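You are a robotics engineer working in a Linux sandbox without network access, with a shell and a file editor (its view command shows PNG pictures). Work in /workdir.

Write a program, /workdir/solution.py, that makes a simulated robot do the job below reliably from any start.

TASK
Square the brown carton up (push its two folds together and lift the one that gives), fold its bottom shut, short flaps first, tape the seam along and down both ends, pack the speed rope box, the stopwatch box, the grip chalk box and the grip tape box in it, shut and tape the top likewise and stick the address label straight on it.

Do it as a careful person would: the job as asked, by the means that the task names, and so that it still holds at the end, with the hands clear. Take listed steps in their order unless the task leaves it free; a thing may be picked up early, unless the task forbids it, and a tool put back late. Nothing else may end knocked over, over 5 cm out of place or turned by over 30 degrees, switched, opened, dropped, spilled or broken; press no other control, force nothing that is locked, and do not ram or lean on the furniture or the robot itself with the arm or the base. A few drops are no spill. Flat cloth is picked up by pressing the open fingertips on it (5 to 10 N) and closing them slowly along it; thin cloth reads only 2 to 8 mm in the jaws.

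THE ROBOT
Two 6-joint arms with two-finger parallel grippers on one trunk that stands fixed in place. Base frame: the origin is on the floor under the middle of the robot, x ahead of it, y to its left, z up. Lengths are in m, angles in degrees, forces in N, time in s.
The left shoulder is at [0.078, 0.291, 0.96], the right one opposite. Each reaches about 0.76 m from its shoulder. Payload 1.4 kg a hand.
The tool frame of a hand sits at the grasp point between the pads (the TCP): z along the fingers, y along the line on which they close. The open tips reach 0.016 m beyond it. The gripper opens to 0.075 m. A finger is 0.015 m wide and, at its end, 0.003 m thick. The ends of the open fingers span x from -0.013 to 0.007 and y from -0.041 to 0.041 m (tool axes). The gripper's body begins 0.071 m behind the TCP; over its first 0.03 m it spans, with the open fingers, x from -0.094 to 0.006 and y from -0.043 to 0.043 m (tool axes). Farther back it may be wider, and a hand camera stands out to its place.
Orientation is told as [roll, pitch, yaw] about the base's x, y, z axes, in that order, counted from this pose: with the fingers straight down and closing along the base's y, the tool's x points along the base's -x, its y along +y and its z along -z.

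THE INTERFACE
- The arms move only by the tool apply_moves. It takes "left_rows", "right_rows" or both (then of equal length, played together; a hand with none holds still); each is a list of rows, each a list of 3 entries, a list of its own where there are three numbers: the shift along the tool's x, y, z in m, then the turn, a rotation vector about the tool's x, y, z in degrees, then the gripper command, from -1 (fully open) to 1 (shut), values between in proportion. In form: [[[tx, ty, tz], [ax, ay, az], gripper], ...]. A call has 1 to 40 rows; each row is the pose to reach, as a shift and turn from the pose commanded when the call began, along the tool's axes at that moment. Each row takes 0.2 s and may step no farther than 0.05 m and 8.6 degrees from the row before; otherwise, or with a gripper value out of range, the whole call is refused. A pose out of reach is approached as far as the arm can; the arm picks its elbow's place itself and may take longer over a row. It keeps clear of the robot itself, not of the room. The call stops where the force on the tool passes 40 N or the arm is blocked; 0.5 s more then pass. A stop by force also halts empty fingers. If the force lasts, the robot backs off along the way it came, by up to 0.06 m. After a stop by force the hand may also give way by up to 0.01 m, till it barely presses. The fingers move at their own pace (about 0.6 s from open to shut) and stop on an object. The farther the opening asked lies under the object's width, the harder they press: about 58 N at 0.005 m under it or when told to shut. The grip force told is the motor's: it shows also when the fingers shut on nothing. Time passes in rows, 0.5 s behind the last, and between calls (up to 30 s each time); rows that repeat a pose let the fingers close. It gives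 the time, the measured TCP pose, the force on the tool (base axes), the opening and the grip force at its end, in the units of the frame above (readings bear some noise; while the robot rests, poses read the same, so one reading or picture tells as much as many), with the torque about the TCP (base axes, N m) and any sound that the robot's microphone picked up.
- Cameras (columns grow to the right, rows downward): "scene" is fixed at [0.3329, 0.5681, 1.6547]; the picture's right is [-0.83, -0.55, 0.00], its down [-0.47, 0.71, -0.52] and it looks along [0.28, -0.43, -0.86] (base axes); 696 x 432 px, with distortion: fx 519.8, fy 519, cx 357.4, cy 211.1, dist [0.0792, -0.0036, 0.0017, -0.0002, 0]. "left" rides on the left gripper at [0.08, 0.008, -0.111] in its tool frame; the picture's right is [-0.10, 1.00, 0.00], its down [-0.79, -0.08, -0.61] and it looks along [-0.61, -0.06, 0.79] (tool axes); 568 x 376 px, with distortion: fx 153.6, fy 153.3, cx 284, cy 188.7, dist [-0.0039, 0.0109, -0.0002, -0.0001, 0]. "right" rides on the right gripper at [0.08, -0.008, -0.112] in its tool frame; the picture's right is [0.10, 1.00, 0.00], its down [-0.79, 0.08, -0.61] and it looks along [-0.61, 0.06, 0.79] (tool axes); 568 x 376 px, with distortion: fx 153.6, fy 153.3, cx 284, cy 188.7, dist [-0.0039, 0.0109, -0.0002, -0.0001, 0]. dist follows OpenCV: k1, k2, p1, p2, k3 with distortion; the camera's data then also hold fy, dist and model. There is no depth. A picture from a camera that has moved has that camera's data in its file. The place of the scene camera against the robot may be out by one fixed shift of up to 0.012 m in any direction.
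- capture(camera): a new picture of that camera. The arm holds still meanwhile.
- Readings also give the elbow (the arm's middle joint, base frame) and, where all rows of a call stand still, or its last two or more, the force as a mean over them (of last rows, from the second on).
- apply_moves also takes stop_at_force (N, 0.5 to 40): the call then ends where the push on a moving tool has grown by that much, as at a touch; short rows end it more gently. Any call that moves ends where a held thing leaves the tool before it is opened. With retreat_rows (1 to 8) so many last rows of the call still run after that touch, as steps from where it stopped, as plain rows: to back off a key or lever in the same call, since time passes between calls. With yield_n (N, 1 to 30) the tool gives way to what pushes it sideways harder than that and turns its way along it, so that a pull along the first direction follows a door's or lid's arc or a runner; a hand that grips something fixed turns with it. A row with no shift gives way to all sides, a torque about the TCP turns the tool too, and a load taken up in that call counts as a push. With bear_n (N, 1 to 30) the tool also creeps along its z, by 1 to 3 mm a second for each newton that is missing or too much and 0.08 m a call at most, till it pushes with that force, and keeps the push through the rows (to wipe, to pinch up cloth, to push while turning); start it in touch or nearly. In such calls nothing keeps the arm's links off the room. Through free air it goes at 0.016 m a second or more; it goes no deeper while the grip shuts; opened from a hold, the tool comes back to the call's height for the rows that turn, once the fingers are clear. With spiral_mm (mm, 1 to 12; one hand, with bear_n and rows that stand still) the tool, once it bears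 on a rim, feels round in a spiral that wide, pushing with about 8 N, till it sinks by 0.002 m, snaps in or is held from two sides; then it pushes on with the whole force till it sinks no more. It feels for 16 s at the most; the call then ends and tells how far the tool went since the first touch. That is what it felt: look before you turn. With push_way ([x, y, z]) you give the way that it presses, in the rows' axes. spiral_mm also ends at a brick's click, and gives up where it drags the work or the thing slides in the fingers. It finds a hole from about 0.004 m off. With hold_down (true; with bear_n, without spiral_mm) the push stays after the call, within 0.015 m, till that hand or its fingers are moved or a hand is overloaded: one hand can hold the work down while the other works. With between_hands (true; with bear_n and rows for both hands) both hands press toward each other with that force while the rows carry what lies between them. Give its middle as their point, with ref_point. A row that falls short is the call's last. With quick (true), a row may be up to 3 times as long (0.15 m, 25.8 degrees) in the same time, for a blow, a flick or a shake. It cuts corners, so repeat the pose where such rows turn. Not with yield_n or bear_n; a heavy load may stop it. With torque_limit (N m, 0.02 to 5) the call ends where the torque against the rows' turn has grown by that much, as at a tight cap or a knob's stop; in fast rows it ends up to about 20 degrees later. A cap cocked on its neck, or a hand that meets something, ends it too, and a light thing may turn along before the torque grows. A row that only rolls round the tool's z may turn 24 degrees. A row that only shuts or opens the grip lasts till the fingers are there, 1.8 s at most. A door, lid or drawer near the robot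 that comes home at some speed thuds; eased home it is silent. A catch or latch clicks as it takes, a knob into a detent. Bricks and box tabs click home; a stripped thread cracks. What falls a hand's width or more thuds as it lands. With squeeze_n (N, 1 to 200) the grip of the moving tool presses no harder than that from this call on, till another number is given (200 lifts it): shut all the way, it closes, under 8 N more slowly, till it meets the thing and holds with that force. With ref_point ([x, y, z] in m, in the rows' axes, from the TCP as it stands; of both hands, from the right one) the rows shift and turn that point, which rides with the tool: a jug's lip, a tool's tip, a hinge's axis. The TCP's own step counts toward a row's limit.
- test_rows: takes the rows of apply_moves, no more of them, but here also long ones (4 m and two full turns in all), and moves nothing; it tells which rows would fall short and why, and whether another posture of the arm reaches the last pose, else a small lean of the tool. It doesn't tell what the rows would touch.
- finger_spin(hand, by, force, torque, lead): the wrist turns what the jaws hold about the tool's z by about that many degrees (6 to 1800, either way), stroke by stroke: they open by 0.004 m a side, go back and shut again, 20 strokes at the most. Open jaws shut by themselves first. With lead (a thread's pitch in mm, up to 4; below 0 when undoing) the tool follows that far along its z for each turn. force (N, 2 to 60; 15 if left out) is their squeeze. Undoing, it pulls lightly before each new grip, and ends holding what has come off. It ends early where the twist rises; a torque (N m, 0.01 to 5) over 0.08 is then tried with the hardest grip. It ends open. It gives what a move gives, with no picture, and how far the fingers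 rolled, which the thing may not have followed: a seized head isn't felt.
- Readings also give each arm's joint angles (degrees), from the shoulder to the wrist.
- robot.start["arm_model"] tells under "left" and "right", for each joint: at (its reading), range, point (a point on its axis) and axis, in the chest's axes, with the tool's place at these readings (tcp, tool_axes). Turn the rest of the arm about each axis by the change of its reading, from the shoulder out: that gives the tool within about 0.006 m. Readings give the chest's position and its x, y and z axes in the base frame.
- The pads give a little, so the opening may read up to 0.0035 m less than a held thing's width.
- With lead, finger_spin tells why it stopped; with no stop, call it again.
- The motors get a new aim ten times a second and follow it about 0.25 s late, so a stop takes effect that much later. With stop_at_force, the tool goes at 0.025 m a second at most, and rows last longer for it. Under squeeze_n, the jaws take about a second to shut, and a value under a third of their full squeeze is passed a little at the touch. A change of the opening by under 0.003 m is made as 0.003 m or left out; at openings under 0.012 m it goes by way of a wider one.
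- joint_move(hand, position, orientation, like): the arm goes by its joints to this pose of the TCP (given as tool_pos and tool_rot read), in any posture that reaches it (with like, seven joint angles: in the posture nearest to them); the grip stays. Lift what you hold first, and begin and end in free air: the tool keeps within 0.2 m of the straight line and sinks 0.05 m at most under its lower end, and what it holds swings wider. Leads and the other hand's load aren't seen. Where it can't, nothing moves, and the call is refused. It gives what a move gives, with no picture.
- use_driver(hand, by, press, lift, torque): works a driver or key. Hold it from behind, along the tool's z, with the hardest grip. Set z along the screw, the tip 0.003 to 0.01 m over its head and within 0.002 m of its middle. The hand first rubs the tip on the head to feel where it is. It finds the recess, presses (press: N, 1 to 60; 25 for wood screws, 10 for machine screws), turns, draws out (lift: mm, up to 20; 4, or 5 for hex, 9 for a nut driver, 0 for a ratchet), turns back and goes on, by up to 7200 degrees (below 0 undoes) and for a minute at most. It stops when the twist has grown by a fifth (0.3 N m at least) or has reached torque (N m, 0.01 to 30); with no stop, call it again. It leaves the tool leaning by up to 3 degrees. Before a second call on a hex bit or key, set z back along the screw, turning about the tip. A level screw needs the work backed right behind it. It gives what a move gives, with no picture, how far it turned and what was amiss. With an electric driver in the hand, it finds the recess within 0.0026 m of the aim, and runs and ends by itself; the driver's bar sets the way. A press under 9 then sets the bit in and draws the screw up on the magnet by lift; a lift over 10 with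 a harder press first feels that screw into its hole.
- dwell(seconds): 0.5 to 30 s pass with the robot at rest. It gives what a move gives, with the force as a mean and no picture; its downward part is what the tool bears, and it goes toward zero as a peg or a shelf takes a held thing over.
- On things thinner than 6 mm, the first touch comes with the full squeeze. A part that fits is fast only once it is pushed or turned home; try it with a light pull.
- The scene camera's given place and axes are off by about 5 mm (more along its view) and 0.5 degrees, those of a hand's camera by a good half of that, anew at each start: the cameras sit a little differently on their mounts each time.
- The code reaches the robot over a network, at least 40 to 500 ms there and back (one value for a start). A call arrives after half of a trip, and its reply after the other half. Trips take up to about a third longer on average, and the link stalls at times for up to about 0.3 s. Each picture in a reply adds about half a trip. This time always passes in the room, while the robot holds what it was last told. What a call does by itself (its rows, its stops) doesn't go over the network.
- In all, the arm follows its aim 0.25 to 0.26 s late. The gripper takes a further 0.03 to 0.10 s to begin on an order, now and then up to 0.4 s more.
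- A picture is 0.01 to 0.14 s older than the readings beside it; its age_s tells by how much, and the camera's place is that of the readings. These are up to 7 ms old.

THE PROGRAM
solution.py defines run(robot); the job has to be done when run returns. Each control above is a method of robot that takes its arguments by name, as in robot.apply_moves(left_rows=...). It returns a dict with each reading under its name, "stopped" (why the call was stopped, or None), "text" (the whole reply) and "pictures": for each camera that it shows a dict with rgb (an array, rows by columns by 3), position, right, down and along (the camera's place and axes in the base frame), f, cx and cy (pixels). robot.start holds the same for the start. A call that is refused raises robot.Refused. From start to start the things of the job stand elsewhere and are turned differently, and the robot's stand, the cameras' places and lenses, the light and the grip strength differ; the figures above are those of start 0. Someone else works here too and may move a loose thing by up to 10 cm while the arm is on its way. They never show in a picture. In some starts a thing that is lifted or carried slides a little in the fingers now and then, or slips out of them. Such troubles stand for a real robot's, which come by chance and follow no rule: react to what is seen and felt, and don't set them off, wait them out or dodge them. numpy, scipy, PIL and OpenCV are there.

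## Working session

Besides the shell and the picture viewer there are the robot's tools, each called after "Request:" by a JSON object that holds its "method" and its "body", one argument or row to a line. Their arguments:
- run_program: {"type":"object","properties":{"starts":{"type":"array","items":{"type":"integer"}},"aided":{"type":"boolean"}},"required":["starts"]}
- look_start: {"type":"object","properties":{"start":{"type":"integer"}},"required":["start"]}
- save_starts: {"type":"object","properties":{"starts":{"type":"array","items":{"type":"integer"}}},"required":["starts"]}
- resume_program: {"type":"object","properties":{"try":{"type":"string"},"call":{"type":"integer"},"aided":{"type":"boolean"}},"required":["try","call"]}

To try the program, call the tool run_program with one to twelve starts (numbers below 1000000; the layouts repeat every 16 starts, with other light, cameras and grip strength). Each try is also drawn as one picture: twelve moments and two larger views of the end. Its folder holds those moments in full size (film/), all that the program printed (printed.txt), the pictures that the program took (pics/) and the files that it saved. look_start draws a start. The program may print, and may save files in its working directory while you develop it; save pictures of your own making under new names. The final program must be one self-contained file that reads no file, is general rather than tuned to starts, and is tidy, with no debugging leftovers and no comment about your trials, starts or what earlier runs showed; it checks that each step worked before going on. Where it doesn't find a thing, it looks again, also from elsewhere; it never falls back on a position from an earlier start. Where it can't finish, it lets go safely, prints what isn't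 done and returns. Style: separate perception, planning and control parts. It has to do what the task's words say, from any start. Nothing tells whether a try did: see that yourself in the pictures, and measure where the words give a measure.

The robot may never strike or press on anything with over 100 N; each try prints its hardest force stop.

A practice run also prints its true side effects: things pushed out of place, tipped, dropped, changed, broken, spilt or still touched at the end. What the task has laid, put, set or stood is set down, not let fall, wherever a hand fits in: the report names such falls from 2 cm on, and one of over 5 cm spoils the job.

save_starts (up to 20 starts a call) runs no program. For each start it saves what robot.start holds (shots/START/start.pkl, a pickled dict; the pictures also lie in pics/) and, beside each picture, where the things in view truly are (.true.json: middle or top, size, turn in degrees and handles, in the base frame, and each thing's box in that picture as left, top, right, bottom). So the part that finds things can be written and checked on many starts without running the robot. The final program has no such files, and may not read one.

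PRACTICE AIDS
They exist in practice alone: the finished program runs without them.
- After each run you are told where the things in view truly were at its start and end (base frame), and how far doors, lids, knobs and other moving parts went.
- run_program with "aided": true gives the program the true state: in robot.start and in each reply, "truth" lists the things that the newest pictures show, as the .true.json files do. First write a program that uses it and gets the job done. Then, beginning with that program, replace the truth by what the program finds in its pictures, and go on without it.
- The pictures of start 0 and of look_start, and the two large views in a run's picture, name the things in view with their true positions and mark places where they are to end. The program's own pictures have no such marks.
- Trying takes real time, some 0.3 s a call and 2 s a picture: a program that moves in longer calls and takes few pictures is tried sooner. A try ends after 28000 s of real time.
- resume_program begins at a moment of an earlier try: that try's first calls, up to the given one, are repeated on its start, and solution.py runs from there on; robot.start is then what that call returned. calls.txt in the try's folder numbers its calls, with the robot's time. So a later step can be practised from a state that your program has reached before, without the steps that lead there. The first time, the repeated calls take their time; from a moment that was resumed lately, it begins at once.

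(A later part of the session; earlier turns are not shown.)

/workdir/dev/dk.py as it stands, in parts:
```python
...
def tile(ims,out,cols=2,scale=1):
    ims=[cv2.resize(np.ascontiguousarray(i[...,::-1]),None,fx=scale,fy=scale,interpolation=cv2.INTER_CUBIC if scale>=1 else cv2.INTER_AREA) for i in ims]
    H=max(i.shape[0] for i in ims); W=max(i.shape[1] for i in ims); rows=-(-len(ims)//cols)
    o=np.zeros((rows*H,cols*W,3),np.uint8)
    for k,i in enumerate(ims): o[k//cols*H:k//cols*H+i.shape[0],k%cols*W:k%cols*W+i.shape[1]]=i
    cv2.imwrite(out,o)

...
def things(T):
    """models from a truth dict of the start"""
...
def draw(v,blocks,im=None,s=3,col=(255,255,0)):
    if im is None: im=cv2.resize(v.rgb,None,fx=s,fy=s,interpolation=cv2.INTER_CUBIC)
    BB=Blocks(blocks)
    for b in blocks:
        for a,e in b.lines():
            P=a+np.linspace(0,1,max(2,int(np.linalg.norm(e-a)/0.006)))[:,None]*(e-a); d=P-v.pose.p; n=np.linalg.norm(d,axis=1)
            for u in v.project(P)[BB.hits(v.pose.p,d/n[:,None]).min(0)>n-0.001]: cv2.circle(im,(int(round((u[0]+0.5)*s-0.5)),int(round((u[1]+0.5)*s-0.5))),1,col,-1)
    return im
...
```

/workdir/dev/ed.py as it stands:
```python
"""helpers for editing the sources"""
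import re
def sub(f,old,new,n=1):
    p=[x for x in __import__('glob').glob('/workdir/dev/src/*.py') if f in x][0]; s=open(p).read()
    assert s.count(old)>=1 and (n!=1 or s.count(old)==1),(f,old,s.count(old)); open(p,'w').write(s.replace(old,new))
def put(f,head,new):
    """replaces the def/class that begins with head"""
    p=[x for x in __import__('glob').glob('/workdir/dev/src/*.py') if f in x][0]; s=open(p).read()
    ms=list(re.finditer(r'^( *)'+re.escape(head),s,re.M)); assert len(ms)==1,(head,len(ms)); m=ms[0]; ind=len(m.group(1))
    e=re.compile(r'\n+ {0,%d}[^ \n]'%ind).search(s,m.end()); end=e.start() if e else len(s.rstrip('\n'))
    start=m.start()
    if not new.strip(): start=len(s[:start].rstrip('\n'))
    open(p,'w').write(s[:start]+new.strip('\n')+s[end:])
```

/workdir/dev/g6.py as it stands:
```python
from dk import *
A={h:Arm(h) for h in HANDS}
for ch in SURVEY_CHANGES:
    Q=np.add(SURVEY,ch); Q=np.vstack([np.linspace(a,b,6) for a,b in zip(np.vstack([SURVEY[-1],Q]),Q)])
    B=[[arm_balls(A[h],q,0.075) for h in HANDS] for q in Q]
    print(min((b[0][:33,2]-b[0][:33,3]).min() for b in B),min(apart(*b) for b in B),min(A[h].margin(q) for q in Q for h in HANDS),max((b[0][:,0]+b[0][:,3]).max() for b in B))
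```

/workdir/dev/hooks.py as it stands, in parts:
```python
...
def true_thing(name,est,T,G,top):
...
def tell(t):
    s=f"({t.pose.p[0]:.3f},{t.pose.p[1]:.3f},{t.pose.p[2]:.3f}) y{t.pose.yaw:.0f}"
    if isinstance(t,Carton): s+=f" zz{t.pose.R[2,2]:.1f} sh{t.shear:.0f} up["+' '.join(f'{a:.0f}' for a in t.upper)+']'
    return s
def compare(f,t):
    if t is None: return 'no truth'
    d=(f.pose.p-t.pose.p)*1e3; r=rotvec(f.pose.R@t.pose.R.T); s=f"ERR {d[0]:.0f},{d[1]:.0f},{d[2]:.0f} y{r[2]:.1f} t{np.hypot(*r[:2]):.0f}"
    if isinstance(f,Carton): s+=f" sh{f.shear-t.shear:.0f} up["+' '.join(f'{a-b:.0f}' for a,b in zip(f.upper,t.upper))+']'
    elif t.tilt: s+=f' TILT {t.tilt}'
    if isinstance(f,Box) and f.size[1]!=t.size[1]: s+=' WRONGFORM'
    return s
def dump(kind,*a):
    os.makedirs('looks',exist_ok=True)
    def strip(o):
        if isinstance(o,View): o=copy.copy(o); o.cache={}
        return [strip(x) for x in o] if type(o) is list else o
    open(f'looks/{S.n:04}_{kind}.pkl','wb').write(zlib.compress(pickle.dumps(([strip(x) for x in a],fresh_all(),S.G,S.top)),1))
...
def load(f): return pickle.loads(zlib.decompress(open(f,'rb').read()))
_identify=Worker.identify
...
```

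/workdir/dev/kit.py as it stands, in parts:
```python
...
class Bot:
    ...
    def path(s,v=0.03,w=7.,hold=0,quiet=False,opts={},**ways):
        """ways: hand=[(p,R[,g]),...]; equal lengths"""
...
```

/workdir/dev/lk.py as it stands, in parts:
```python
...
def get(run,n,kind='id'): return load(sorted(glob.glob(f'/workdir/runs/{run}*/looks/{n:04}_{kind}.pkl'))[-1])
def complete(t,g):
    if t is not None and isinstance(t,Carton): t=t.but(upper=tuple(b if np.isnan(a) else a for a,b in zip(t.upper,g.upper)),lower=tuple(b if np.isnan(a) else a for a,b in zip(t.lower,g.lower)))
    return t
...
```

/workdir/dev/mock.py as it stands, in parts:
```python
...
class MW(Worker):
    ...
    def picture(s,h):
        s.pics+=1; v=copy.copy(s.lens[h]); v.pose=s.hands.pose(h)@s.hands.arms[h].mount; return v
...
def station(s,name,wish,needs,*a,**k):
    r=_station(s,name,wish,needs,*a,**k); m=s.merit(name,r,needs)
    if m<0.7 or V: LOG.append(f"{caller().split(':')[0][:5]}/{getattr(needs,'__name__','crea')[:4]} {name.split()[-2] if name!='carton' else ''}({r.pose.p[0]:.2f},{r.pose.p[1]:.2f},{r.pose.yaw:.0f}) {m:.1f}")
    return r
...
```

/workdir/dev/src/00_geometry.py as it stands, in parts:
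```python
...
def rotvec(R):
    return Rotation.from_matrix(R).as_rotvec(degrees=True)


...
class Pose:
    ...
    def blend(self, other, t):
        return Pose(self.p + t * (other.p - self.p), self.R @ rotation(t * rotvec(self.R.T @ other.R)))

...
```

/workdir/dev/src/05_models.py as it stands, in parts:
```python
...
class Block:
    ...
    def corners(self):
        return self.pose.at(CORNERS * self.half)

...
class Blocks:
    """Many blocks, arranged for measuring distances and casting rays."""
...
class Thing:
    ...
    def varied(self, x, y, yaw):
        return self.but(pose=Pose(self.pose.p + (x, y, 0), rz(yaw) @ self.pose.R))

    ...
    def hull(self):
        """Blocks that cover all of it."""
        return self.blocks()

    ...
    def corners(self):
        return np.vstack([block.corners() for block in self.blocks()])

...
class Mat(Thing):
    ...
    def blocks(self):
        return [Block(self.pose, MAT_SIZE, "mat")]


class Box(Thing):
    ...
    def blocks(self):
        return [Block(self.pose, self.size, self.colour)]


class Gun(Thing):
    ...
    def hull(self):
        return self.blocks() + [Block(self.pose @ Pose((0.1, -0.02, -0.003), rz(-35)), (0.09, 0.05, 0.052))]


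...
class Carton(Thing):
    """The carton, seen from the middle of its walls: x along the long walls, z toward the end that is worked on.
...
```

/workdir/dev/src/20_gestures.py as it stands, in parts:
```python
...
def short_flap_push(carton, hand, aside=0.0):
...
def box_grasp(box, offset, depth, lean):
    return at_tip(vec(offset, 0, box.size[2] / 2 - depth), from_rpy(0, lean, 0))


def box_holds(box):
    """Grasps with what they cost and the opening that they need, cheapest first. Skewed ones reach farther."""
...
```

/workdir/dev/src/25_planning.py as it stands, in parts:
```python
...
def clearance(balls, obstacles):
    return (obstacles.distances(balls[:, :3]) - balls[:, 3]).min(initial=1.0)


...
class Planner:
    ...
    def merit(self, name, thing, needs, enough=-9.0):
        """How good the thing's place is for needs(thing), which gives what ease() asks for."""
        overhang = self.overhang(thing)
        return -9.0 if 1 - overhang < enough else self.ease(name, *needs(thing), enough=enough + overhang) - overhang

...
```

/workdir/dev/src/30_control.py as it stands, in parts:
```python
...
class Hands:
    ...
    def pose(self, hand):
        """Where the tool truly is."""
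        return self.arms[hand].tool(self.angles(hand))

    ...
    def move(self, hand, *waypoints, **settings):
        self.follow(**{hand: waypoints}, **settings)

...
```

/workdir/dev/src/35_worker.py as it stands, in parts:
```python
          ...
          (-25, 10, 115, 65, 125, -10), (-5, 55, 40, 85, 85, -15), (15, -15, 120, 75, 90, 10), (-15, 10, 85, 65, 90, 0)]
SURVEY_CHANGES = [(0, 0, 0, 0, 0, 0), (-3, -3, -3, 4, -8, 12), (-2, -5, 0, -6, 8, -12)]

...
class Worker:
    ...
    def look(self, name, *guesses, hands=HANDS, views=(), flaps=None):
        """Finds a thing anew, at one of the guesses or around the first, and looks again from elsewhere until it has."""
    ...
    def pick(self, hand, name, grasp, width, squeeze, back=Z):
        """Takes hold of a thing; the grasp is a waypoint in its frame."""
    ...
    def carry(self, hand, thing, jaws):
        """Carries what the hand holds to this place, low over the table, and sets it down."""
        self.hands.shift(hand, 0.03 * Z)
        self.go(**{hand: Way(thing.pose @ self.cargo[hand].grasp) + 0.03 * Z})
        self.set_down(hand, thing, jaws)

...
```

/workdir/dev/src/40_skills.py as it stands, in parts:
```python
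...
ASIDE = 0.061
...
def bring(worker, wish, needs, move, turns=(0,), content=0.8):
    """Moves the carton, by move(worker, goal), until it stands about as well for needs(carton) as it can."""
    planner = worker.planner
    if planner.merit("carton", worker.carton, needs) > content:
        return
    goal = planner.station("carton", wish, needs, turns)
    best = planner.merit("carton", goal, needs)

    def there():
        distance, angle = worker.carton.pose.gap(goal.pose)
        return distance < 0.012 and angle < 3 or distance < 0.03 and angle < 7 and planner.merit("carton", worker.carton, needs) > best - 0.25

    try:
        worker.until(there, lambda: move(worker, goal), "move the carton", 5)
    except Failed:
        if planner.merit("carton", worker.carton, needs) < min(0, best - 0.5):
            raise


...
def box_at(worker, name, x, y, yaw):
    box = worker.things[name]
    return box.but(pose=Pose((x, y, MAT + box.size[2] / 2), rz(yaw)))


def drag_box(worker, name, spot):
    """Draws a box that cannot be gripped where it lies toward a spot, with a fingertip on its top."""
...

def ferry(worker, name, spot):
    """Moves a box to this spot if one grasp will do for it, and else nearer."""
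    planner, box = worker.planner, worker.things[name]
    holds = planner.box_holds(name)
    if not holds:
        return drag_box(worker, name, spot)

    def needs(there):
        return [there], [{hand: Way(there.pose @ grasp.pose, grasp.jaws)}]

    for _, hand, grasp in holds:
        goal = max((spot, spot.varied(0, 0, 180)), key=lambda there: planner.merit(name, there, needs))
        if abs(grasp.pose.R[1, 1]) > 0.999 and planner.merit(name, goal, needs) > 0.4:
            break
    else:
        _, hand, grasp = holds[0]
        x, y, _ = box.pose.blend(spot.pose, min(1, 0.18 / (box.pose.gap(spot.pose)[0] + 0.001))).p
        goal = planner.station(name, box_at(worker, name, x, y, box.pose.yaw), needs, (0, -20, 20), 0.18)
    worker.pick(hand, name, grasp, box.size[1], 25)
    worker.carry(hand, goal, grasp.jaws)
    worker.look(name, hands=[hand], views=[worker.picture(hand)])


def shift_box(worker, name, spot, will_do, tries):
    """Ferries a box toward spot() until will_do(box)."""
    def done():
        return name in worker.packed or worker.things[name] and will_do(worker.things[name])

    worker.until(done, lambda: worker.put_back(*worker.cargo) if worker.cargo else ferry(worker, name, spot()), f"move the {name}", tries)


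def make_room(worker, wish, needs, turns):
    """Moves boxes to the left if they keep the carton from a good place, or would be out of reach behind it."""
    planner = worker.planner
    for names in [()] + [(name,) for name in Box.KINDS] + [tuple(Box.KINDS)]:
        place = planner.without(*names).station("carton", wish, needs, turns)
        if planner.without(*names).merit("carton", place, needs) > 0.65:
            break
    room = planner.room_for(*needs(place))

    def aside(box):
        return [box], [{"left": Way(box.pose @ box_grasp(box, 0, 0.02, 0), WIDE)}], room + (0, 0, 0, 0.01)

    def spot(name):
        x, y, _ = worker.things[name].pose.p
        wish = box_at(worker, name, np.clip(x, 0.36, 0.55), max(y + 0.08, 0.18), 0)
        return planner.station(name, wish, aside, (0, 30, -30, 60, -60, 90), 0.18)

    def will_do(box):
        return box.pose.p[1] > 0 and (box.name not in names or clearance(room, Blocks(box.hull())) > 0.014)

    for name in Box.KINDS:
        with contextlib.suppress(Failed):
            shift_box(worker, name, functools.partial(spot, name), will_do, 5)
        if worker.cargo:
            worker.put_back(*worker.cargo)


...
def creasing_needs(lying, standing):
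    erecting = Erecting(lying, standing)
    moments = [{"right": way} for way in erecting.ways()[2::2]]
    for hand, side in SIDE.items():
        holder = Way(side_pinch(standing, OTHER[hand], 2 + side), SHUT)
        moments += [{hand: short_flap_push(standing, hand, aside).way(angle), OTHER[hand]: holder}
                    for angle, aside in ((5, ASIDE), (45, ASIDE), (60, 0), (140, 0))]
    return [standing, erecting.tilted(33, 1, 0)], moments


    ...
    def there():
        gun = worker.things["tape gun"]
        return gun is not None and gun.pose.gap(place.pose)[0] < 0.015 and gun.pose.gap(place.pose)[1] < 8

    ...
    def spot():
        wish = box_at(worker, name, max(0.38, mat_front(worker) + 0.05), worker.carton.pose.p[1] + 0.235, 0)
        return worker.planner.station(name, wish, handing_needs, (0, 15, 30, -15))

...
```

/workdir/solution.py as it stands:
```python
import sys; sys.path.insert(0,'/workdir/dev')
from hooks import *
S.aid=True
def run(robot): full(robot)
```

```bash
cd /workdir/dev; export OMP_NUM_THREADS=1 OPENBLAS_NUM_THREADS=1; cat > e21.py <<'EOF'
from ed import *
sub('35_',"(-3, -3, -3, 4, -8, 12)","(-3, -3, -3, -2, -8, 12)")
sub('40_',"""    planner = worker.planner
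    for names in [()]""","""    planner, middle = worker.planner, worker.things["mat"].pose.p[1]
    for names in [()]""")
sub('40_',"np.clip(x, 0.36, 0.55), max(y + 0.08, 0.18), 0)","max(x, 0.36), max(y + 0.08, middle + 0.22), 0)")
sub('40_',"box.pose.p[1] > 0 and","box.pose.p[1] > middle and")
sub('40_',"box_grasp(box, 0, 0.02, 0), WIDE)}], room","box_grasp(box, 0, 0.02, 0), WIDE, loose=True)}], room")
EOF
python e21.py; python g6.py; sed -n 1,60p mock.py; python mock.py '[12]' -v 2>&1 | head -40
```

```text
0.8237984766853282 0.11062469932205851 3.0 0.6111653727154934
0.8701723625282896 0.0909887224206174 5.0 0.6064238884693203
0.8676065157341213 0.16395650619183327 9.0 0.6176404272388926
"""dry run of the job on a kinematic stand-in for each layout: catches crashes, unreachable poses and near misses"""
import sys,io,contextlib,traceback; sys.path.insert(0,'/workdir/dev')
from dk import *
class Robot:
    class Refused(Exception): pass
    start=pickle.load(open('/workdir/shots/9/start.pkl','rb'))
def caller():
    f=sys._getframe(2)
    while f and not f.f_code.co_filename.endswith('40_skills.py'): f=f.f_back
    return f'{f.f_code.co_name}:{f.f_lineno}' if f else '?'
class MH(Hands):
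    def angles(s,h): return s.aim.get(h,HOME)
    def opening(s,h): return max(s.jaws[h],s.width[h])
    def grip(s,h,squeeze):
        f=sys._getframe(1).f_locals; s.jaws[h]=0; s.width[h]=f.get('width',0.0003 if squeeze==15 else 0.003); return s.width[h]
    def play(s,tracks,rest=1,**o):
        s.heard+=['rip']*3; w=s.w; who=caller(); s.calls+=1; s.rows+=len(list(tracks.values())[0])+rest
        ob={n:Blocks(t.hull()) for n,t in w.things.items() if t and n not in('mat','carton','address label')}; tb=w.planner.table()
        for row in zip(*tracks.values()):
            for h,(q,j,wr) in zip(tracks,row):
                s.aim[h],s.jaws[h],s.push[h]=q,j,wr
                if j>0: s.width[h]=0
            L=w.limbs(); B={h:L[h].balls() for h in HANDS}
            s.note(who,'apart',apart(*B.values())*1e3,0)
            for h in tracks:
                s.note(who,'margin '+h[0],s.arms[h].margin(s.aim[h]),1)
                s.note(who,'table '+h[0],clearance(B[h][-31:],tb)*1e3,5)
                for n,b in ob.items(): s.note(who,n.replace(' box','')+' '+h[0],clearance(B[h] if h not in w.cargo else B[h][-45:],b)*1e3,-3 if any(x in who for x in('ferry','put_in','take_','put_gun','drag_box','shove','part_')) else 3)
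    def note(s,who,what,v,lim):
        if v<lim: s.bad[who,what]=min(v,s.bad.get((who,what),99))
class MW(Worker):
    def __init__(s,k):
        super().__init__(Robot); V,arms,T,W,G=pickle.load(open(f'/workdir/dev/cal/sw{k}.pkl','rb')); o=things(T)
        H=s.hands; H.__class__=MH; H.arms.update(arms); H.w=s; H.width=dict.fromkeys(HANDS,0); H.bad={}; H.calls=H.rows=0; s.pics=0
        for n in Box.KINDS: W[n]=o[n].but(pose=G@o[n].pose)
        s.things.update(W); s.first_seen=dict(W); s.log=[]
        for v in V: s.lens[v.name]=copy.copy(v); s.lens[v.name].clear_to=np.where(v.hidden,0,9).astype(np.float32)
        for h in HANDS: H.aim[h]=PARK
    def picture(s,h):
        s.pics+=1; v=copy.copy(s.lens[h]); v.pose=s.hands.pose(h)@s.hands.arms[h].mount; return v
    def identify(s,name,guesses,*a): return guesses[0]
    def check_cargo(s,h,views): return s.cargo[h].grasp
    def sees_tape(s): s.look('carton'); return True
    def judge_inside(s,c,views,packed):
        f=sys._getframe(2).f_code.co_name; P=dict(packed)
        if f=='shove_rope': P[Packing.ROPE]=P[Packing.ROPE].varied(0,0.042,0)
        if f=='part_boxes': P[Packing.CHALK]=P[Packing.CHALK].varied(0.03,0,0); P[Packing.TAPE]=P[Packing.TAPE].varied(-0.03,0,0)
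        return P
    def recover(s): raise RuntimeError('recover')
_station=Planner.station; _routes=Planner.routes; _holds=Planner.box_holds; LOG=[]
def station(s,name,wish,needs,*a,**k):
    r=_station(s,name,wish,needs,*a,**k); m=s.merit(name,r,needs)
    if m<0.7 or V: LOG.append(f"{caller().split(':')[0][:5]}/{getattr(needs,'__name__','crea')[:4]} {name.split()[-2] if name!='carton' else ''}({r.pose.p[0]:.2f},{r.pose.p[1]:.2f},{r.pose.yaw:.0f}) {m:.1f}")
    return r
def routes(s,l,g):
    p,sl=_routes(s,l,g)
    if sl<-0.008: LOG.append(f'[slack {caller()} {sl*1e3:.0f}]')
    return p,sl
Planner.station=station; Planner.routes=routes
V='-v' in sys.argv
While trying to fold a short flap: the right hand cannot reach [0.439, -0.297, 1.002]
== 12 FAIL Failed('the right hand cannot reach [0.439, -0.297, 1.002]') reach:187 < go:95 < crease_short_flap:362 < <lambda>:482 < until:48 calls 82 rows 798 pics 18 32s
   make_/squa (0.39,-0.18,-89) -0.1 make_/squa (0.39,-0.18,-89) -0.1 make_/squa (0.44,-0.18,-109) 0.8 spot/asid chalk(0.54,0.16,0) 0.9 spot/asid tape(0.65,0.13,0) 0.3 ferry/need tape(0.59,-0.14,-136) 1.0 bring/squa (0.42,-0.18,-89) 0.1 stand/crea (0.44,-0.10,-90) 1.0
   stand_on_its_head:287 margin r 0
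```

```bash
cd /workdir/dev; export OMP_NUM_THREADS=1 OPENBLAS_NUM_THREADS=1; cat > e22.py <<'EOF'
from ed import *
sub('40_',"""    for names in [()] + [(name,) for name in Box.KINDS] + [tuple(Box.KINDS)]:
""","""    behind = [name for name in Box.KINDS if worker.things[name].pose.p[1] < middle]
    for names in [behind] + [behind + [name] for name in Box.KINDS if name not in behind] + [list(Box.KINDS)]:
""")
sub('40_',"(box.name not in names or clearance(room, Blocks(box.hull())) > 0.014)","clearance(room, Blocks(box.hull())) > 0.01")
sub('40_',"""    for name in Box.KINDS:
        with contextlib.suppress(Failed):
            shift_box(""","""    for name in names:
        with contextlib.suppress(Failed):
            shift_box(""")
sub('40_',"""        moments += [{hand: short_flap_push(standing, hand, aside).way(angle), OTHER[hand]: holder}
                    for angle, aside in ((5, ASIDE), (45, ASIDE), (60, 0), (140, 0))]""","""        moments += [{hand: short_flap_push(standing, hand, aside).way(angle, 0, *off), OTHER[hand]: holder}
                    for aside, angle, *off in ((0, 0, 0.06, 0.04), (ASIDE, 5), (ASIDE, 45), (0, 60), (0, 140))]""")
EOF
python e22.py; (python mock.py '[9,0,2,4,6,8,10,14]' > /tmp/m1.txt 2>&1 &) ; python mock.py '[12,1,3,5,7,11,13,15]' 2>&1 | grep -v take_label; sleep 45; grep -v take_label /tmp/m1.txt
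```

```text
== 12 ok calls 543 rows 5822 pics 113 82s
   make_/squa (0.44,-0.18,-79) 0.1 make_/squa (0.44,-0.18,-79) 0.1 spot/asid tape(0.65,0.08,0) 0.2 spot/asid tape(0.65,0.10,0) 0.2 spot/asid tape(0.65,0.08,0) 0.2 spot/asid tape(0.65,0.10,0) 0.2 spot/asid tape(0.65,0.10,0) 0.2 bring/squa (0.42,-0.18,-89) 0.1
== 1 ok calls 512 rows 5730 pics 107 46s
   make_/squa (0.44,-0.18,-105) 0.3 make_/squa (0.44,-0.18,-105) 0.3 lay_g/gun_ tape(0.46,-0.46,46) 0.6 [slack ferry:155 -34]
== 3 ok calls 506 rows 5622 pics 107 29s
   
== 5 ok calls 485 rows 5390 pics 103 43s
   make_/squa (0.39,-0.13,-116) 0.7 bring/squa (0.39,-0.13,-116) 0.7 bring/need (0.49,-0.02,-38) 0.4
== 7 ok calls 487 rows 5423 pics 103 22s
   
== 11 ok calls 505 rows 5565 pics 107 29s
   
== 13 ok calls 504 rows 5531 pics 105 60s
   make_/squa (0.39,-0.03,-76) 0.2 make_/squa (0.39,-0.03,-76) 0.2 make_/squa (0.40,-0.02,-76) 0.3 bring/need (0.52,-0.02,-33) 0.6
== 15 ok calls 496 rows 5529 pics 105 39s
   make_/squa (0.37,-0.23,-91) -0.2 make_/squa (0.37,-0.23,-91) -0.2
== 9 ok calls 518 rows 5663 pics 109 73s
   make_/squa (0.31,-0.07,-90) -0.3 make_/squa (0.31,-0.07,-90) -0.3 make_/squa (0.40,-0.04,-90) 0.2 make_/squa (0.31,-0.07,-90) -0.3 make_/squa (0.35,-0.05,-80) -0.1 bring/need (0.50,-0.08,-33) 0.7
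== 0 ok calls 492 rows 5503 pics 105 19s
   
== 2 ok calls 485 rows 5428 pics 103 27s
   
== 4 ok calls 497 rows 5539 pics 105 59s
   make_/squa (0.51,-0.25,-92) 0.1 make_/squa (0.51,-0.25,-92) 0.1 make_/squa (0.51,-0.25,-92) 0.1 make_/squa (0.51,-0.25,-92) 0.1
== 6 ok calls 490 rows 5372 pics 105 76s
   make_/squa (0.45,-0.03,-76) 0.1 make_/squa (0.45,-0.03,-76) 0.1 make_/squa (0.45,-0.03,-76) 0.1 make_/squa (0.45,-0.05,-86) 0.4 bring/need (0.49,-0.10,-38) 0.3
== 8 ok calls 514 rows 5608 pics 113 54s
   make_/squa (0.39,0.00,-78) 0.6 bring/need (0.53,0.01,-33) 0.1
== 10 ok calls 500 rows 5540 pics 105 28s
   [slack ferry:156 -15]
== 14 ok calls 521 rows 5858 pics 111 28s
   make_/squa (0.45,-0.18,-99) 0.6
```

```bash
cd /workdir/dev; export OMP_NUM_THREADS=1 OPENBLAS_NUM_THREADS=1; python mock.py '[12]' -v 2>&1 | head -3 | cut -c1-700; cat why.py
```

```text
== 12 ok calls 543 rows 5822 pics 113 64s
   make_/squa (0.44,-0.18,-79) 0.1 make_/squa (0.44,-0.18,-79) 0.1 make_/squa (0.50,-0.17,-89) 0.9 spot/asid tape(0.65,0.08,0) 0.2 ferry/need tape(0.59,-0.16,-136) 1.0 spot/asid tape(0.65,0.10,0) 0.2 ferry/need tape(0.59,-0.13,-136) 1.0 spot/asid tape(0.65,0.08,0) 0.2 ferry/need tape(0.59,-0.14,-156) 1.0 spot/asid tape(0.65,0.10,0) 0.2 ferry/need tape(0.59,-0.15,-156) 1.0 spot/asid tape(0.65,0.10,0) 0.2 ferry/need tape(0.59,-0.14,-156) 1.0 spot/asid chalk(0.53,0.22,0) 1.0 bring/squa (0.42,-0.18,-89) 0.1 stand/crea (0.44,-0.10,-98) 0.9 bring/need (0.41,-0.11,-33) 1.0 lay_g/gun_ tape(0.45,-0.46,46) 0.9 bring/tumb (0.39,-0.16,-0) 1.0 tumbl/tumb (0.39,-0.16,-0) 1.0 tumbl/tumb (0.40,-0.16,-42) 1.
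   stand_on_its_head:288 margin r 0; take_label:816 label feeder r -29
def why(w,name,thing,needs,below=0.7):
    from dk import Planner,np
    P=w.planner; shapes,moments,*room=needs(thing); out=[f'overhang {P.overhang(thing):.2f}']
    def culprit(sh,mo,v):
        for n in P.things:
            if n not in(name,'mat') and P.things[n] and Planner(P.arms,{k:t for k,t in P.things.items() if k!=n}).ease(name,sh,mo)>v+0.01: return n.replace(' box','')
        return 'arm'+str([ (None if q is None else np.round(q).astype(int).tolist()) for q in (P.arms[h].solve(P.arms[h].eased(wy.pose,8) if wy.loose else wy.pose) for m in mo for h,wy in m.items())])
    for k,s in enumerate(shapes):
        v=P.ease(name,[s],[])
        if v<below: out.append(f'shape{k} {culprit([s],[],v)} {v:.2f}')
    for k,m in enumerate(moments):
        v=P.ease(name,[],[m])
        if v<below: out.append(f'm{k} {culprit([],[m],v)} {v:.2f}')
    print('  ',np.round(thing.pose.p,3),round(thing.pose.yaw),f'merit {P.merit(name,thing,needs):.2f}','; '.join(out))
def first(run,nm,k=0):
    import glob; from hooks import restore
    l=[l for l in open(sorted(glob.glob(f'/workdir/runs/{run}*'))[-1]+'/trace.txt') if len(l.split())>2 and l.split()[2]==nm]; return restore(run,int(l[k].split()[0]),nm)
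```

```bash
cd /workdir/dev; export OMP_NUM_THREADS=1 OPENBLAS_NUM_THREADS=1; cat > e23.py <<'EOF'
from ed import *
put('40_','def ferry','''
def ferry(worker, name, spot):
    """Moves a box to this spot if one grasp will do for it, and else nearer."""
    planner, box = worker.planner, worker.things[name]
    holds = planner.box_holds(name)
    if not holds:
        return drag_box(worker, name, spot)

    def needs(hand, grasp):
        return lambda there: ([there], [{hand: Way(there.pose @ grasp.pose, grasp.jaws)}])

    def nearer(hand):
        grasp = next(grasp for _, holder, grasp in holds if holder == hand)
        x, y, _ = box.pose.blend(spot.pose, min(1, 0.24 / (box.pose.gap(spot.pose)[0] + 0.001))).p
        return hand, grasp, planner.station(name, box_at(worker, name, x, y, box.pose.yaw), needs(hand, grasp), (0, -20, 20, -40, 40), 0.18)

    for _, hand, grasp in holds:
        goal = max((spot, spot.varied(0, 0, 180)), key=lambda there: planner.merit(name, there, needs(hand, grasp)))
        if abs(grasp.pose.R[1, 1]) > 0.999 and planner.merit(name, goal, needs(hand, grasp)) > 0.4:
            break
    else:
        hand, grasp, goal = min(map(nearer, sorted({hand for _, hand, _ in holds})), key=lambda move: move[2].pose.gap(spot.pose)[0])
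    worker.pick(hand, name, grasp, box.size[1], 25)
    worker.carry(hand, goal, grasp.jaws)
    worker.look(name, hands=[hand], views=[worker.picture(hand)])
''')
sub('40_',"max(x, 0.36), max(y + 0.08, middle + 0.22), 0)","np.clip(x, 0.36, 0.52), max(y + 0.08, middle + 0.3), 0)")
EOF
python e23.py; (python mock.py '[1,10]' > /tmp/m1.txt 2>&1 &) ; python mock.py '[12]' -v 2>&1 | head -3 | cut -c1-500; sleep 15; cat /tmp/m1.txt
```

```text
== 12 ok calls 512 rows 5690 pics 109 43s
   make_/squa (0.44,-0.18,-79) 0.1 make_/squa (0.44,-0.18,-79) 0.1 make_/squa (0.50,-0.17,-89) 0.9 spot/asid tape(0.54,0.22,0) 1.0 neare/<lam tape(0.60,-0.17,-136) 1.0 spot/asid tape(0.54,0.22,0) 1.0 neare/<lam tape(0.43,0.08,-116) 0.6 spot/asid tape(0.50,0.23,0) 0.9 spot/asid chalk(0.60,0.19,0) 0.6 bring/squa (0.50,-0.17,-89) 0.9 stand/crea (0.46,-0.10,-98) 0.9 bring/need (0.49,-0.11,-33) 1.0 lay_g/gun_ tape(0.45,-0.46,46) 0.9 bring/tumb (0.43,-0.05,-0) 0.7 tumbl/tumb (0.43,-0.05,-0) 0.7 tumbl/
   take_label:819 label feeder r -29
== 1 ok calls 512 rows 5730 pics 107 35s
   make_/squa (0.44,-0.18,-105) 0.3 make_/squa (0.44,-0.18,-105) 0.3 lay_g/gun_ tape(0.46,-0.46,46) 0.6 [slack ferry:158 -34]
   take_label:819 label feeder r -28
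```

```bash
cd /workdir/dev; cat lk.py; grep -n "def " dk.py kit.py | cut -c1-140; ls ../runs/10[123]*/looks | grep -oE "_[a-z_]+.pkl" | sort | uniq -c; du -sh ../runs | tail -1; df -h /workdir | tail -1; cat ../runs/10[123]*/trace.txt | grep -E "^ *~" | awk '{n=$2; if($2=="cargo")n="cargo_"$3; else if($2=="grip"||$2=="tape"||$2=="label")n=$2"_"$3; f=($0~/NOT FOUND/)?"nf":"ok"; c[n" "f]++} END{for(k in c)print k,c[k]}' | sort | tr '\n' ';'
```

```text
"""lk.py run n [n..]: draws the true (green) and the found (yellow) thing in the views of a look"""
from hooks import *
def get(run,n,kind='id'): return load(sorted(glob.glob(f'/workdir/runs/{run}*/looks/{n:04}_{kind}.pkl'))[-1])
def complete(t,g):
    if t is not None and isinstance(t,Carton): t=t.but(upper=tuple(b if np.isnan(a) else a for a,b in zip(t.upper,g.upper)),lower=tuple(b if np.isnan(a) else a for a,b in zip(t.lower,g.lower)))
    return t
if __name__=='__main__':
    ims=[]
    for n in map(int,sys.argv[2:]):
        (name,guesses,views,known,*a),T,G,top=get(sys.argv[1],n)
        f=_f=sys.modules['hooks']._identify(None,name,guesses,views,known,*a); t=complete(true_thing(name,f or guesses[0],T,G,top),guesses[0])
        print(n,name,f and (tell(f),round(f.support,2),compare(f,t)),t and tell(t))
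        for v in views[-2:]:
            im=cv2.resize(v.rgb,None,fx=3,fy=3,interpolation=cv2.INTER_CUBIC)
            if f: draw(v,f.blocks(),im)
            elif t: draw(v,t.blocks(),im,col=(0,255,0))
            ims.append(cut(v,im,(t or f or guesses[0]).corners(),size=480))
    tile(ims,'/workdir/v/a.png',min(len(ims),4 if len(ims)>6 else 3 if len(ims)>4 else 2))
dk.py:10:def tile(ims,out,cols=2,scale=1):
dk.py:17:def crop(v,point,r,gamma=0.8):
dk.py:21:def things(T):
dk.py:30:def draw(v,blocks,im=None,s=3,col=(255,255,0)):
dk.py:38:def cut(v,im,points,s=3,pad=12,size=None):
dk.py:43:def plot(sets,xr,yr,size=600,step=0.5):
kit.py:7:def rx(a): c,s=np.cos(np.radians(a)),np.sin(np.radians(a)); return np.array([[1,0,0],[0,c,-s],[0,s,c]])
kit.py:8:def ry(a): c,s=np.cos(np.radians(a)),np.sin(np.radians(a)); return np.array([[c,0,s],[0,1,0],[-s,0,c]])
kit.py:9:def rz(a): c,s=np.cos(np.radians(a)),np.sin(np.radians(a)); return np.array([[c,-s,0],[s,c,0],[0,0,1]])
kit.py:10:def rpy(r,p=None,y=None):
kit.py:13:def to_rpy(R): return Rot.from_matrix(R@DOWN).as_euler('xyz',degrees=True)
kit.py:14:def rotvec(R): return Rot.from_matrix(R).as_rotvec(degrees=True)
kit.py:15:def rotm(v): return Rot.from_rotvec(np.asarray(v,float),degrees=True).as_matrix()
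kit.py:16:def unit(v): v=np.asarray(v,float); return v/np.linalg.norm(v)
kit.py:17:def wrap(a): return (a+180)%360-180
kit.py:18:def frame(z,x):
kit.py:22:def fk(h,q,links=False):
kit.py:30:def ik(h,p,R):
kit.py:42:def margin(h,p,R):
kit.py:45:def q6(o,h): q=o[h+'_joint angles']; return A(q[0],q[1],*q[3:])
kit.py:47:    def __init__(s,d):
kit.py:52:    def project(s,P):
kit.py:57:    def rays(s,uv):
kit.py:60:    def on_z(s,uv,z):
kit.py:62:def load_cam(path):
kit.py:65:    def __init__(s,robot,state=None):
kit.py:70:    def save(s,name):
kit.py:72:    def note(s,o):
kit.py:74:    def call(s,name,**k):
kit.py:81:    def pose(s,h): return np.array(s.o[h+'_tool_pos']),rpy(s.o[h+'_tool_rot'])
kit.py:82:    def cap(s,c): return Cam(s.call('capture',camera=c)['pictures'][c])
kit.py:83:    def show(s,h,tag=''):
kit.py:86:    def path(s,v=0.03,w=7.,hold=0,quiet=False,opts={},**ways):
kit.py:115:    def go(s,h,p=None,R=None,g=None,**k): return s.path(**{h:[(p,R,s.g[h] if g is None else g)]},**k)
kit.py:116:    def rel(s,h,d,**k): return s.go(h,s.cmd[h][0]+np.asarray(d,float),**k)
kit.py:117:    def jgo(s,h,p,R):
kit.py:122:def tile(paths,out,cols=2,scale=1,crop=None,flip=False):
    110 _cargo.pkl
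   1047 _id.pkl
     53 _judge_inside.pkl
     25 _judge_tape.pkl
     18 _stock.pkl
3.7G	../runs
/dev/vda        252G  7.1G   75G   9% /
 ok 10;address nf 4;address ok 2;cargo_address ok 9;cargo_grip ok 35;cargo_speed ok 13;cargo_stopwatch ok 20;cargo_tape ok 33;carton nf 155;carton ok 485;grip_chalk nf 1;grip_chalk ok 54;grip_tape nf 2;grip_tape ok 104;judge_inside ok 53;judge_tape ok 25;label_feeder nf 2;label_feeder ok 7;speed ok 49;stopwatch nf 2;stopwatch ok 70;tape_gun nf 22;tape_gun ok 88;
```

```bash
cd /workdir/dev; export OMP_NUM_THREADS=1 OPENBLAS_NUM_THREADS=1; cat > pb.py <<'EOF'
"""pb.py 'python condition on run,n,name,skill' [-v]: identify on the dumped looks, with statistics by skill"""
from hooks import *
from lk import complete
import hooks,multiprocessing as mp
def index():
    out=[]
    for d in sorted(glob.glob('/workdir/runs/1*')):
        if not os.path.exists(d+'/trace.txt'): continue
        stack={}
        for l in open(d+'/trace.txt'):
            ind=len(l)-len(l.lstrip(' ')); m=re.match(r' *(\d+) \d+s (\w+)',l)
            if m: stack[ind]=m[2]
            m=re.match(r' *~(\d+) ([a-z ]+) \dv',l)
            if m and os.path.exists(f'{d}/looks/{int(m[1]):04}_id.pkl'): out.append(dict(run=os.path.basename(d),n=int(m[1]),name=m[2],skill=stack.get(ind-3,'?')))
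    return out
def case(c):
    (name,guesses,views,known,*a),T,G,top=load(f"/workdir/runs/{c['run']}/looks/{c['n']:04}_id.pkl")
    return name,guesses,views,known,a,T,G,top
def errors(f,t):
    d=(f.pose.p-t.pose.p)*1e3; e=dict(xy=np.hypot(*d[:2]),yaw=abs(rotvec(f.pose.R@t.pose.R.T)[2]),tilt=np.hypot(*rotvec(f.pose.R@t.pose.R.T)[:2]),sh=0,up=0)
    if isinstance(f,Carton): e.update(sh=abs(f.shear-t.shear),up=np.nanmax([0]+[abs(a-min(b,90)) for a,b in zip(f.upper,t.upper)]))
    return e
def one(c):
    name,guesses,views,known,a,T,G,top=case(c); t0=time.process_time()
    f=hooks._identify(None,name,guesses,views,known,*a); t=true_thing(name,f or guesses[0],T,G,top)
    return dict(c,top=top,f=f and (f.support,f.score),e=f and t and errors(f,t),text=compare(f,t) if f else 'NF',true=t and tell(t),time=time.process_time()-t0,nv=len(views))
def bad(r): return not r['f'] or r['e'] and (r['e']['xy']>7 or r['e']['yaw']>3 or r['e']['sh']>6 or r['e']['up']>14 or 'WRONG' in r['text'])
def report(R,v):
    for key in sorted({(r['name'][:6] if r['name'] not in Box.KINDS else 'box',r['top']*(r['name']=='carton'),r['skill']) for r in R}):
        S_=[r for r in R if (r['name'][:6] if r['name'] not in Box.KINDS else 'box',r['top']*(r['name']=='carton'),r['skill'])==key]; E=[r['e'] for r in S_ if r['e']]
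        q=lambda k:'/'.join(f'{x:.0f}' for x in np.percentile([e[k] for e in E],(50,90,100))) if E else '-'
        print(key[0],'T'*key[1],key[2][:18],len(S_),'NF',sum(not r['f'] for r in S_),'bad',sum(bool(r['f'] and bad(r)) for r in S_),'xy',q('xy'),'yaw',q('yaw'),*(('sh',q('sh'),'up',q('up')) if key[0]=='carton' else ()),
              'sup',*[f'{x:.2f}' for x in np.percentile([r['f'][0] for r in S_ if r['f']] or [0],(0,50))])
    print('time',round(np.mean([r['time'] for r in R]),2))
    if v:
        for r in R:
            if bad(r): print(r['run'].replace('_start',':'),r['n'],r['name'][-9:],r['skill'][:12],r['nv'],r['f'] and f"{r['f'][0]:.2f}",r['text'],r['true'] if not r['f'] else '')
if __name__=='__main__':
    C=[c for c in index() if eval(sys.argv[1],{},c)]
    with mp.Pool(2) as p: R=p.map(one,C,4)
    pickle.dump(R,open('/tmp/pb.pkl','wb')); report(R,'-v' in sys.argv)
EOF
cat > /tmp/sup.py <<'EOF'
import sys; sys.argv=['pb.py','True']; sys.path.insert(0,'/workdir/dev')
import pb
pb.Carton.SUPPORT=0.1; pb.Gun.SUPPORT=0.1
with pb.mp.Pool(2) as p: R=p.map(pb.one,pb.index(),4)
pb.pickle.dump(R,open('/tmp/pb.pkl','wb')); pb.report(R,False)
EOF
time python /tmp/sup.py
```

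```text
addres  lay_label 2 NF 2 bad 0 xy - yaw - sup 0.00 0.00
addres  press_label 3 NF 1 bad 0 xy 2/2/3 yaw 0/0/0 sup 0.36 0.37
addres  recover 2 NF 2 bad 0 xy - yaw - sup 0.00 0.00
box  drag_box 19 NF 1 bad 2 xy 3/13/35 yaw 0/1/1 sup 0.31 0.60
box  ferry 190 NF 5 bad 27 xy 2/17/54 yaw 0/1/12 sup 0.30 0.53
box  put_in 51 NF 0 bad 1 xy 2/3/18 yaw 0/1/1 sup 0.33 0.55
box  recover 1 NF 0 bad 0 xy 6/6/6 yaw 0/0/0 sup 0.35 0.35
box  take_box 21 NF 0 bad 0 xy 2/4/4 yaw 0/1/1 sup 0.39 0.56
carton  break_open 16 NF 0 bad 1 xy 3/4/15 yaw 0/0/1 sh 0/1/6 up 0/0/0 sup 0.30 0.47
carton  crease_long_flap 28 NF 0 bad 14 xy 1/2/3 yaw 0/1/2 sh 1/2/3 up 13/17/17 sup 0.26 0.33
carton  crease_short_flap 55 NF 0 bad 25 xy 5/21/46 yaw 1/5/8 sh 1/15/42 up 5/55/87 sup 0.15 0.31
carton  drag_flat 68 NF 0 bad 0 xy 2/3/6 yaw 0/1/1 sh 0/1/1 up 0/0/0 sup 0.39 0.55
carton  hold_flaps_shut 21 NF 0 bad 0 xy 2/3/4 yaw 1/2/2 sh 1/1/2 up 0/0/0 sup 0.21 0.35
carton  overbend_folds 17 NF 0 bad 7 xy 5/8/10 yaw 0/1/1 sh 3/6/7 up 0/1/1 sup 0.27 0.42
carton  press_long_flaps 14 NF 0 bad 0 xy 3/4/6 yaw 0/1/1 sh 1/2/2 up 1/3/12 sup 0.29 0.36
carton  recover 17 NF 1 bad 2 xy 2/5/16 yaw 0/0/1 sh 0/1/21 up 0/8/113 sup 0.15 0.50
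carton  slide_by_the_sides 15 NF 0 bad 0 xy 3/4/5 yaw 1/2/2 sh 0/1/1 up 0/0/0 sup 0.27 0.33
carton  stand_on_its_head 17 NF 0 bad 14 xy 11/52/84 yaw 1/7/28 sh 8/15/19 up 1/3/5 sup 0.14 0.27
carton  take_by_the_folds 42 NF 0 bad 2 xy 3/4/13 yaw 0/1/1 sh 0/1/4 up 0/0/0 sup 0.14 0.49
carton  tape_seam 19 NF 0 bad 1 xy 1/3/3 yaw 0/1/1 sh 0/1/1 up 0/1/35 sup 0.22 0.35
carton  tow 14 NF 0 bad 0 xy 2/3/3 yaw 0/0/0 sh 1/2/2 up 0/0/1 sup 0.35 0.42
carton  tumble_once 28 NF 0 bad 0 xy 2/3/5 yaw 1/1/3 sh 1/1/2 up 0/0/0 sup 0.31 0.39
carton T crease_spread_flap 10 NF 1 bad 9 xy 2/3/4 yaw 0/0/0 sh 0/0/1 up 21/38/101 sup 0.19 0.31
carton T hold_flaps_shut 13 NF 0 bad 0 xy 2/4/5 yaw 1/2/2 sh 1/1/1 up 0/1/1 sup 0.21 0.33
carton T lay_label 8 NF 0 bad 0 xy 3/3/4 yaw 0/1/1 sh 0/0/1 up 0/0/0 sup 0.37 0.43
carton T part_boxes 5 NF 0 bad 0 xy 2/4/5 yaw 0/1/1 sh 0/1/1 up 0/0/0 sup 0.24 0.37
carton T press_top_short_fl 11 NF 0 bad 2 xy 2/4/4 yaw 0/1/1 sh 1/1/2 up 3/16/18 sup 0.19 0.31
carton T put_in 88 NF 0 bad 1 xy 2/5/7 yaw 0/1/2 sh 0/1/2 up 0/0/137 sup 0.18 0.35
carton T recover 80 NF 1 bad 28 xy 2/4/9 yaw 0/1/1 sh 0/1/2 up 5/98/158 sup 0.17 0.41
carton T shove_rope 5 NF 0 bad 0 xy 2/3/3 yaw 0/0/0 sh 0/1/1 up 1/1/1 sup 0.19 0.32
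carton T slide_by_the_sides 2 NF 0 bad 0 xy 2/3/3 yaw 0/0/0 sh 0/1/1 up 0/0/0 sup 0.31 0.33
carton T spread_long_flaps 14 NF 0 bad 0 xy 1/1/2 yaw 0/0/1 sh 0/0/1 up 4/5/7 sup 0.39 0.49
carton T tape_seam 9 NF 0 bad 1 xy 2/3/3 yaw 0/0/1 sh 0/0/0 up 0/9/40 sup 0.26 0.37
carton T tow 25 NF 0 bad 0 xy 2/4/6 yaw 0/1/1 sh 0/1/1 up 2/2/2 sup 0.20 0.39
label   take_label 10 NF 2 bad 0 xy 3/6/6 yaw 0/1/1 sup 0.20 0.28
tape g  put_gun 54 NF 0 bad 2 xy 3/5/18 yaw 0/1/1 sup 0.19 0.45
tape g  take_gun 56 NF 0 bad 3 xy 3/4/22 yaw 0/1/2 sup 0.16 0.54
time 0.32
real	2m54.864s
user	5m39.962s
sys	0m6.154s
```

```bash
cd /workdir/dev; export OMP_NUM_THREADS=1 OPENBLAS_NUM_THREADS=1; cat > sh.py <<'EOF'
import pickle,sys
from pb import *
R=pickle.load(open('/tmp/pb.pkl','rb'))
for r in R:
    if eval(sys.argv[1],{'bad':bad(r)},r): print(r['run'].replace('_start',':'),r['n'],r['nv'],r['f'] and f"{r['f'][0]:.2f}",r['text'].replace('ERR ','').replace('-0 ','0 '),'|',r['true'] and re.sub(r'\(.*\) | zz1.0','',r['true']).replace('-0 ','0 '))
EOF
python sh.py "skill=='stand_on_its_head'"; cat > dr.py <<'EOF'
"""dr.py run:n ...: true thing (green) in the views; with -f the found one (yellow); -r raw"""
from pb import *
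ims=[]
for a in [a for a in sys.argv[1:] if a[0]!='-']:
    r,k,n=a.split(':'); name,guesses,views,known,x,T,G,top=case(dict(run=f'{r}_start{k}',n=int(n)))
    f=hooks._identify(None,name,guesses,views,known,*x); t=complete(true_thing(name,f or guesses[0],T,G,top),guesses[0])
    print(a,name,f and (tell(f),round(f.support,2),compare(f,t)),t and tell(t))
    for v in views[-2:]:
        im=cv2.resize(v.rgb,None,fx=3,fy=3,interpolation=cv2.INTER_CUBIC)
        if '-f' in sys.argv and f: draw(v,f.blocks(),im)
        elif '-r' not in sys.argv: draw(v,t.blocks(),im,col=(0,255,0))
        ims.append(cut(v,im,(t or f or guesses[0]).corners(),size=400))
tile(ims,'/workdir/v/a.png',min(len(ims),4))
EOF
```

```text
101:0 100 2 0.27 -1,-12,0 y-1.1 t0 sh10 up[0 0 0 -0] | y-91 sh73 up[0 0 0 0]
101:1 113 2 0.38 -2,8,0 y-1.0 t0 sh6 up[0 -1 -1 -0] | y-90 sh77 up[0 1 1 0]
102:10 100 2 0.27 -5,-9,0 y2.7 t0 sh7 up[0 -1 0 -0] | y-89 sh76 up[0 1 0 0]
102:2 101 2 0.41 0,9,0 y-0.7 t0 sh8 up[0 -1 0 -0] | y-90 sh77 up[0 1 0 0]
102:4 222 2 0.30 1,-3,1 y-1.0 t1 sh3 up[0 0 0 -1] | y-89 sh84 up[0 0 0 1]
102:5 100 2 0.31 -1,-0,0 y0.2 t0 sh0 up[0 -1 0 -0] | y-91 sh78 up[0 1 0 0]
102:6 122 2 0.19 -1,20,-1 y-0.1 t1 sh14 up[0 -3 0 -1] | y-91 sh71 up[0 3 0 1]
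102:7 98 2 0.32 -1,15,0 y-0.9 t0 sh13 up[0 -1 0 0] | y-90 sh72 up[0 1 0 0]
102:9 110 2 0.33 -4,12,0 y1.4 t0 sh4 up[0 -2 0 -0] | y-90 sh78 up[0 2 0 0]
103:11 125 2 0.27 -11,30,-2 y4.0 t1 sh13 up[0 -2 0 -1] | y-91 sh69 up[0 2 0 1]
103:12 124 2 0.26 2,1,0 y-0.5 t0 sh2 up[0 -2 0 -0] | y-90 sh82 up[0 2 0 0]
103:13 159 2 0.25 -8,27,0 y0.6 t0 sh13 up[0 0 0 -0] | y-90 sh71 up[0 0 0 0]
103:14 152 2 0.26 -11,-0,-1 y-7.3 t0 sh8 up[0 -1 0 0] | y-90 sh75 up[0 1 0 0]
103:15 113 2 0.32 -1,11,-2 y-0.2 t1 sh9 up[0 -1 0 -1] | y-90 sh75 up[0 1 0 1]
103:4 153 2 0.26 1,10,1 y0.8 t1 sh8 up[0 0 0 0] | y-90 sh74 up[0 0 0 0]
103:8 159 2 0.14 -24,80,-1 y6.9 t0 sh16 up[0 -1 0 -0] | y-90 sh70 up[0 1 0 0]
103:9 202 2 0.18 -59,57,1 y28.2 t1 sh19 up[1 -5 0 0] | y-90 sh67 up[-1 5 0 0]
```

```bash
cd /workdir/dev; export OMP_NUM_THREADS=1 OPENBLAS_NUM_THREADS=1; python dr.py 103:8:159 101:0:100 102:6:122 103:14:152 -r >/dev/null; cp ../v/a.png /tmp/a1.png;  python dr.py 103:8:159 101:0:100  >/dev/null; python -c "
import cv2,numpy as np
cv2.imwrite('/workdir/v/a.png',np.vstack([cv2.imread('/tmp/a1.png'),cv2.imread('/workdir/v/a.png')]))"
```

```text
Traceback (most recent call last):
  File "<string>", line 3, in <module>
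    cv2.imwrite('/workdir/v/a.png',np.vstack([cv2.imread('/tmp/a1.png'),cv2.imread('/workdir/v/a.png')]))
                                   ~~~~~~~~~^^^^^^^^^^^^^^^^^^^^^^^^^^^^^^^^^^^^^^^^^^^^^^^^^^^^^^^^^^^^
ValueError: all the input array dimensions except for the concatenation axis must match exactly, but along dimension 1, the array at index 0 has size 1600 and the array at index 1 has size 1516
```

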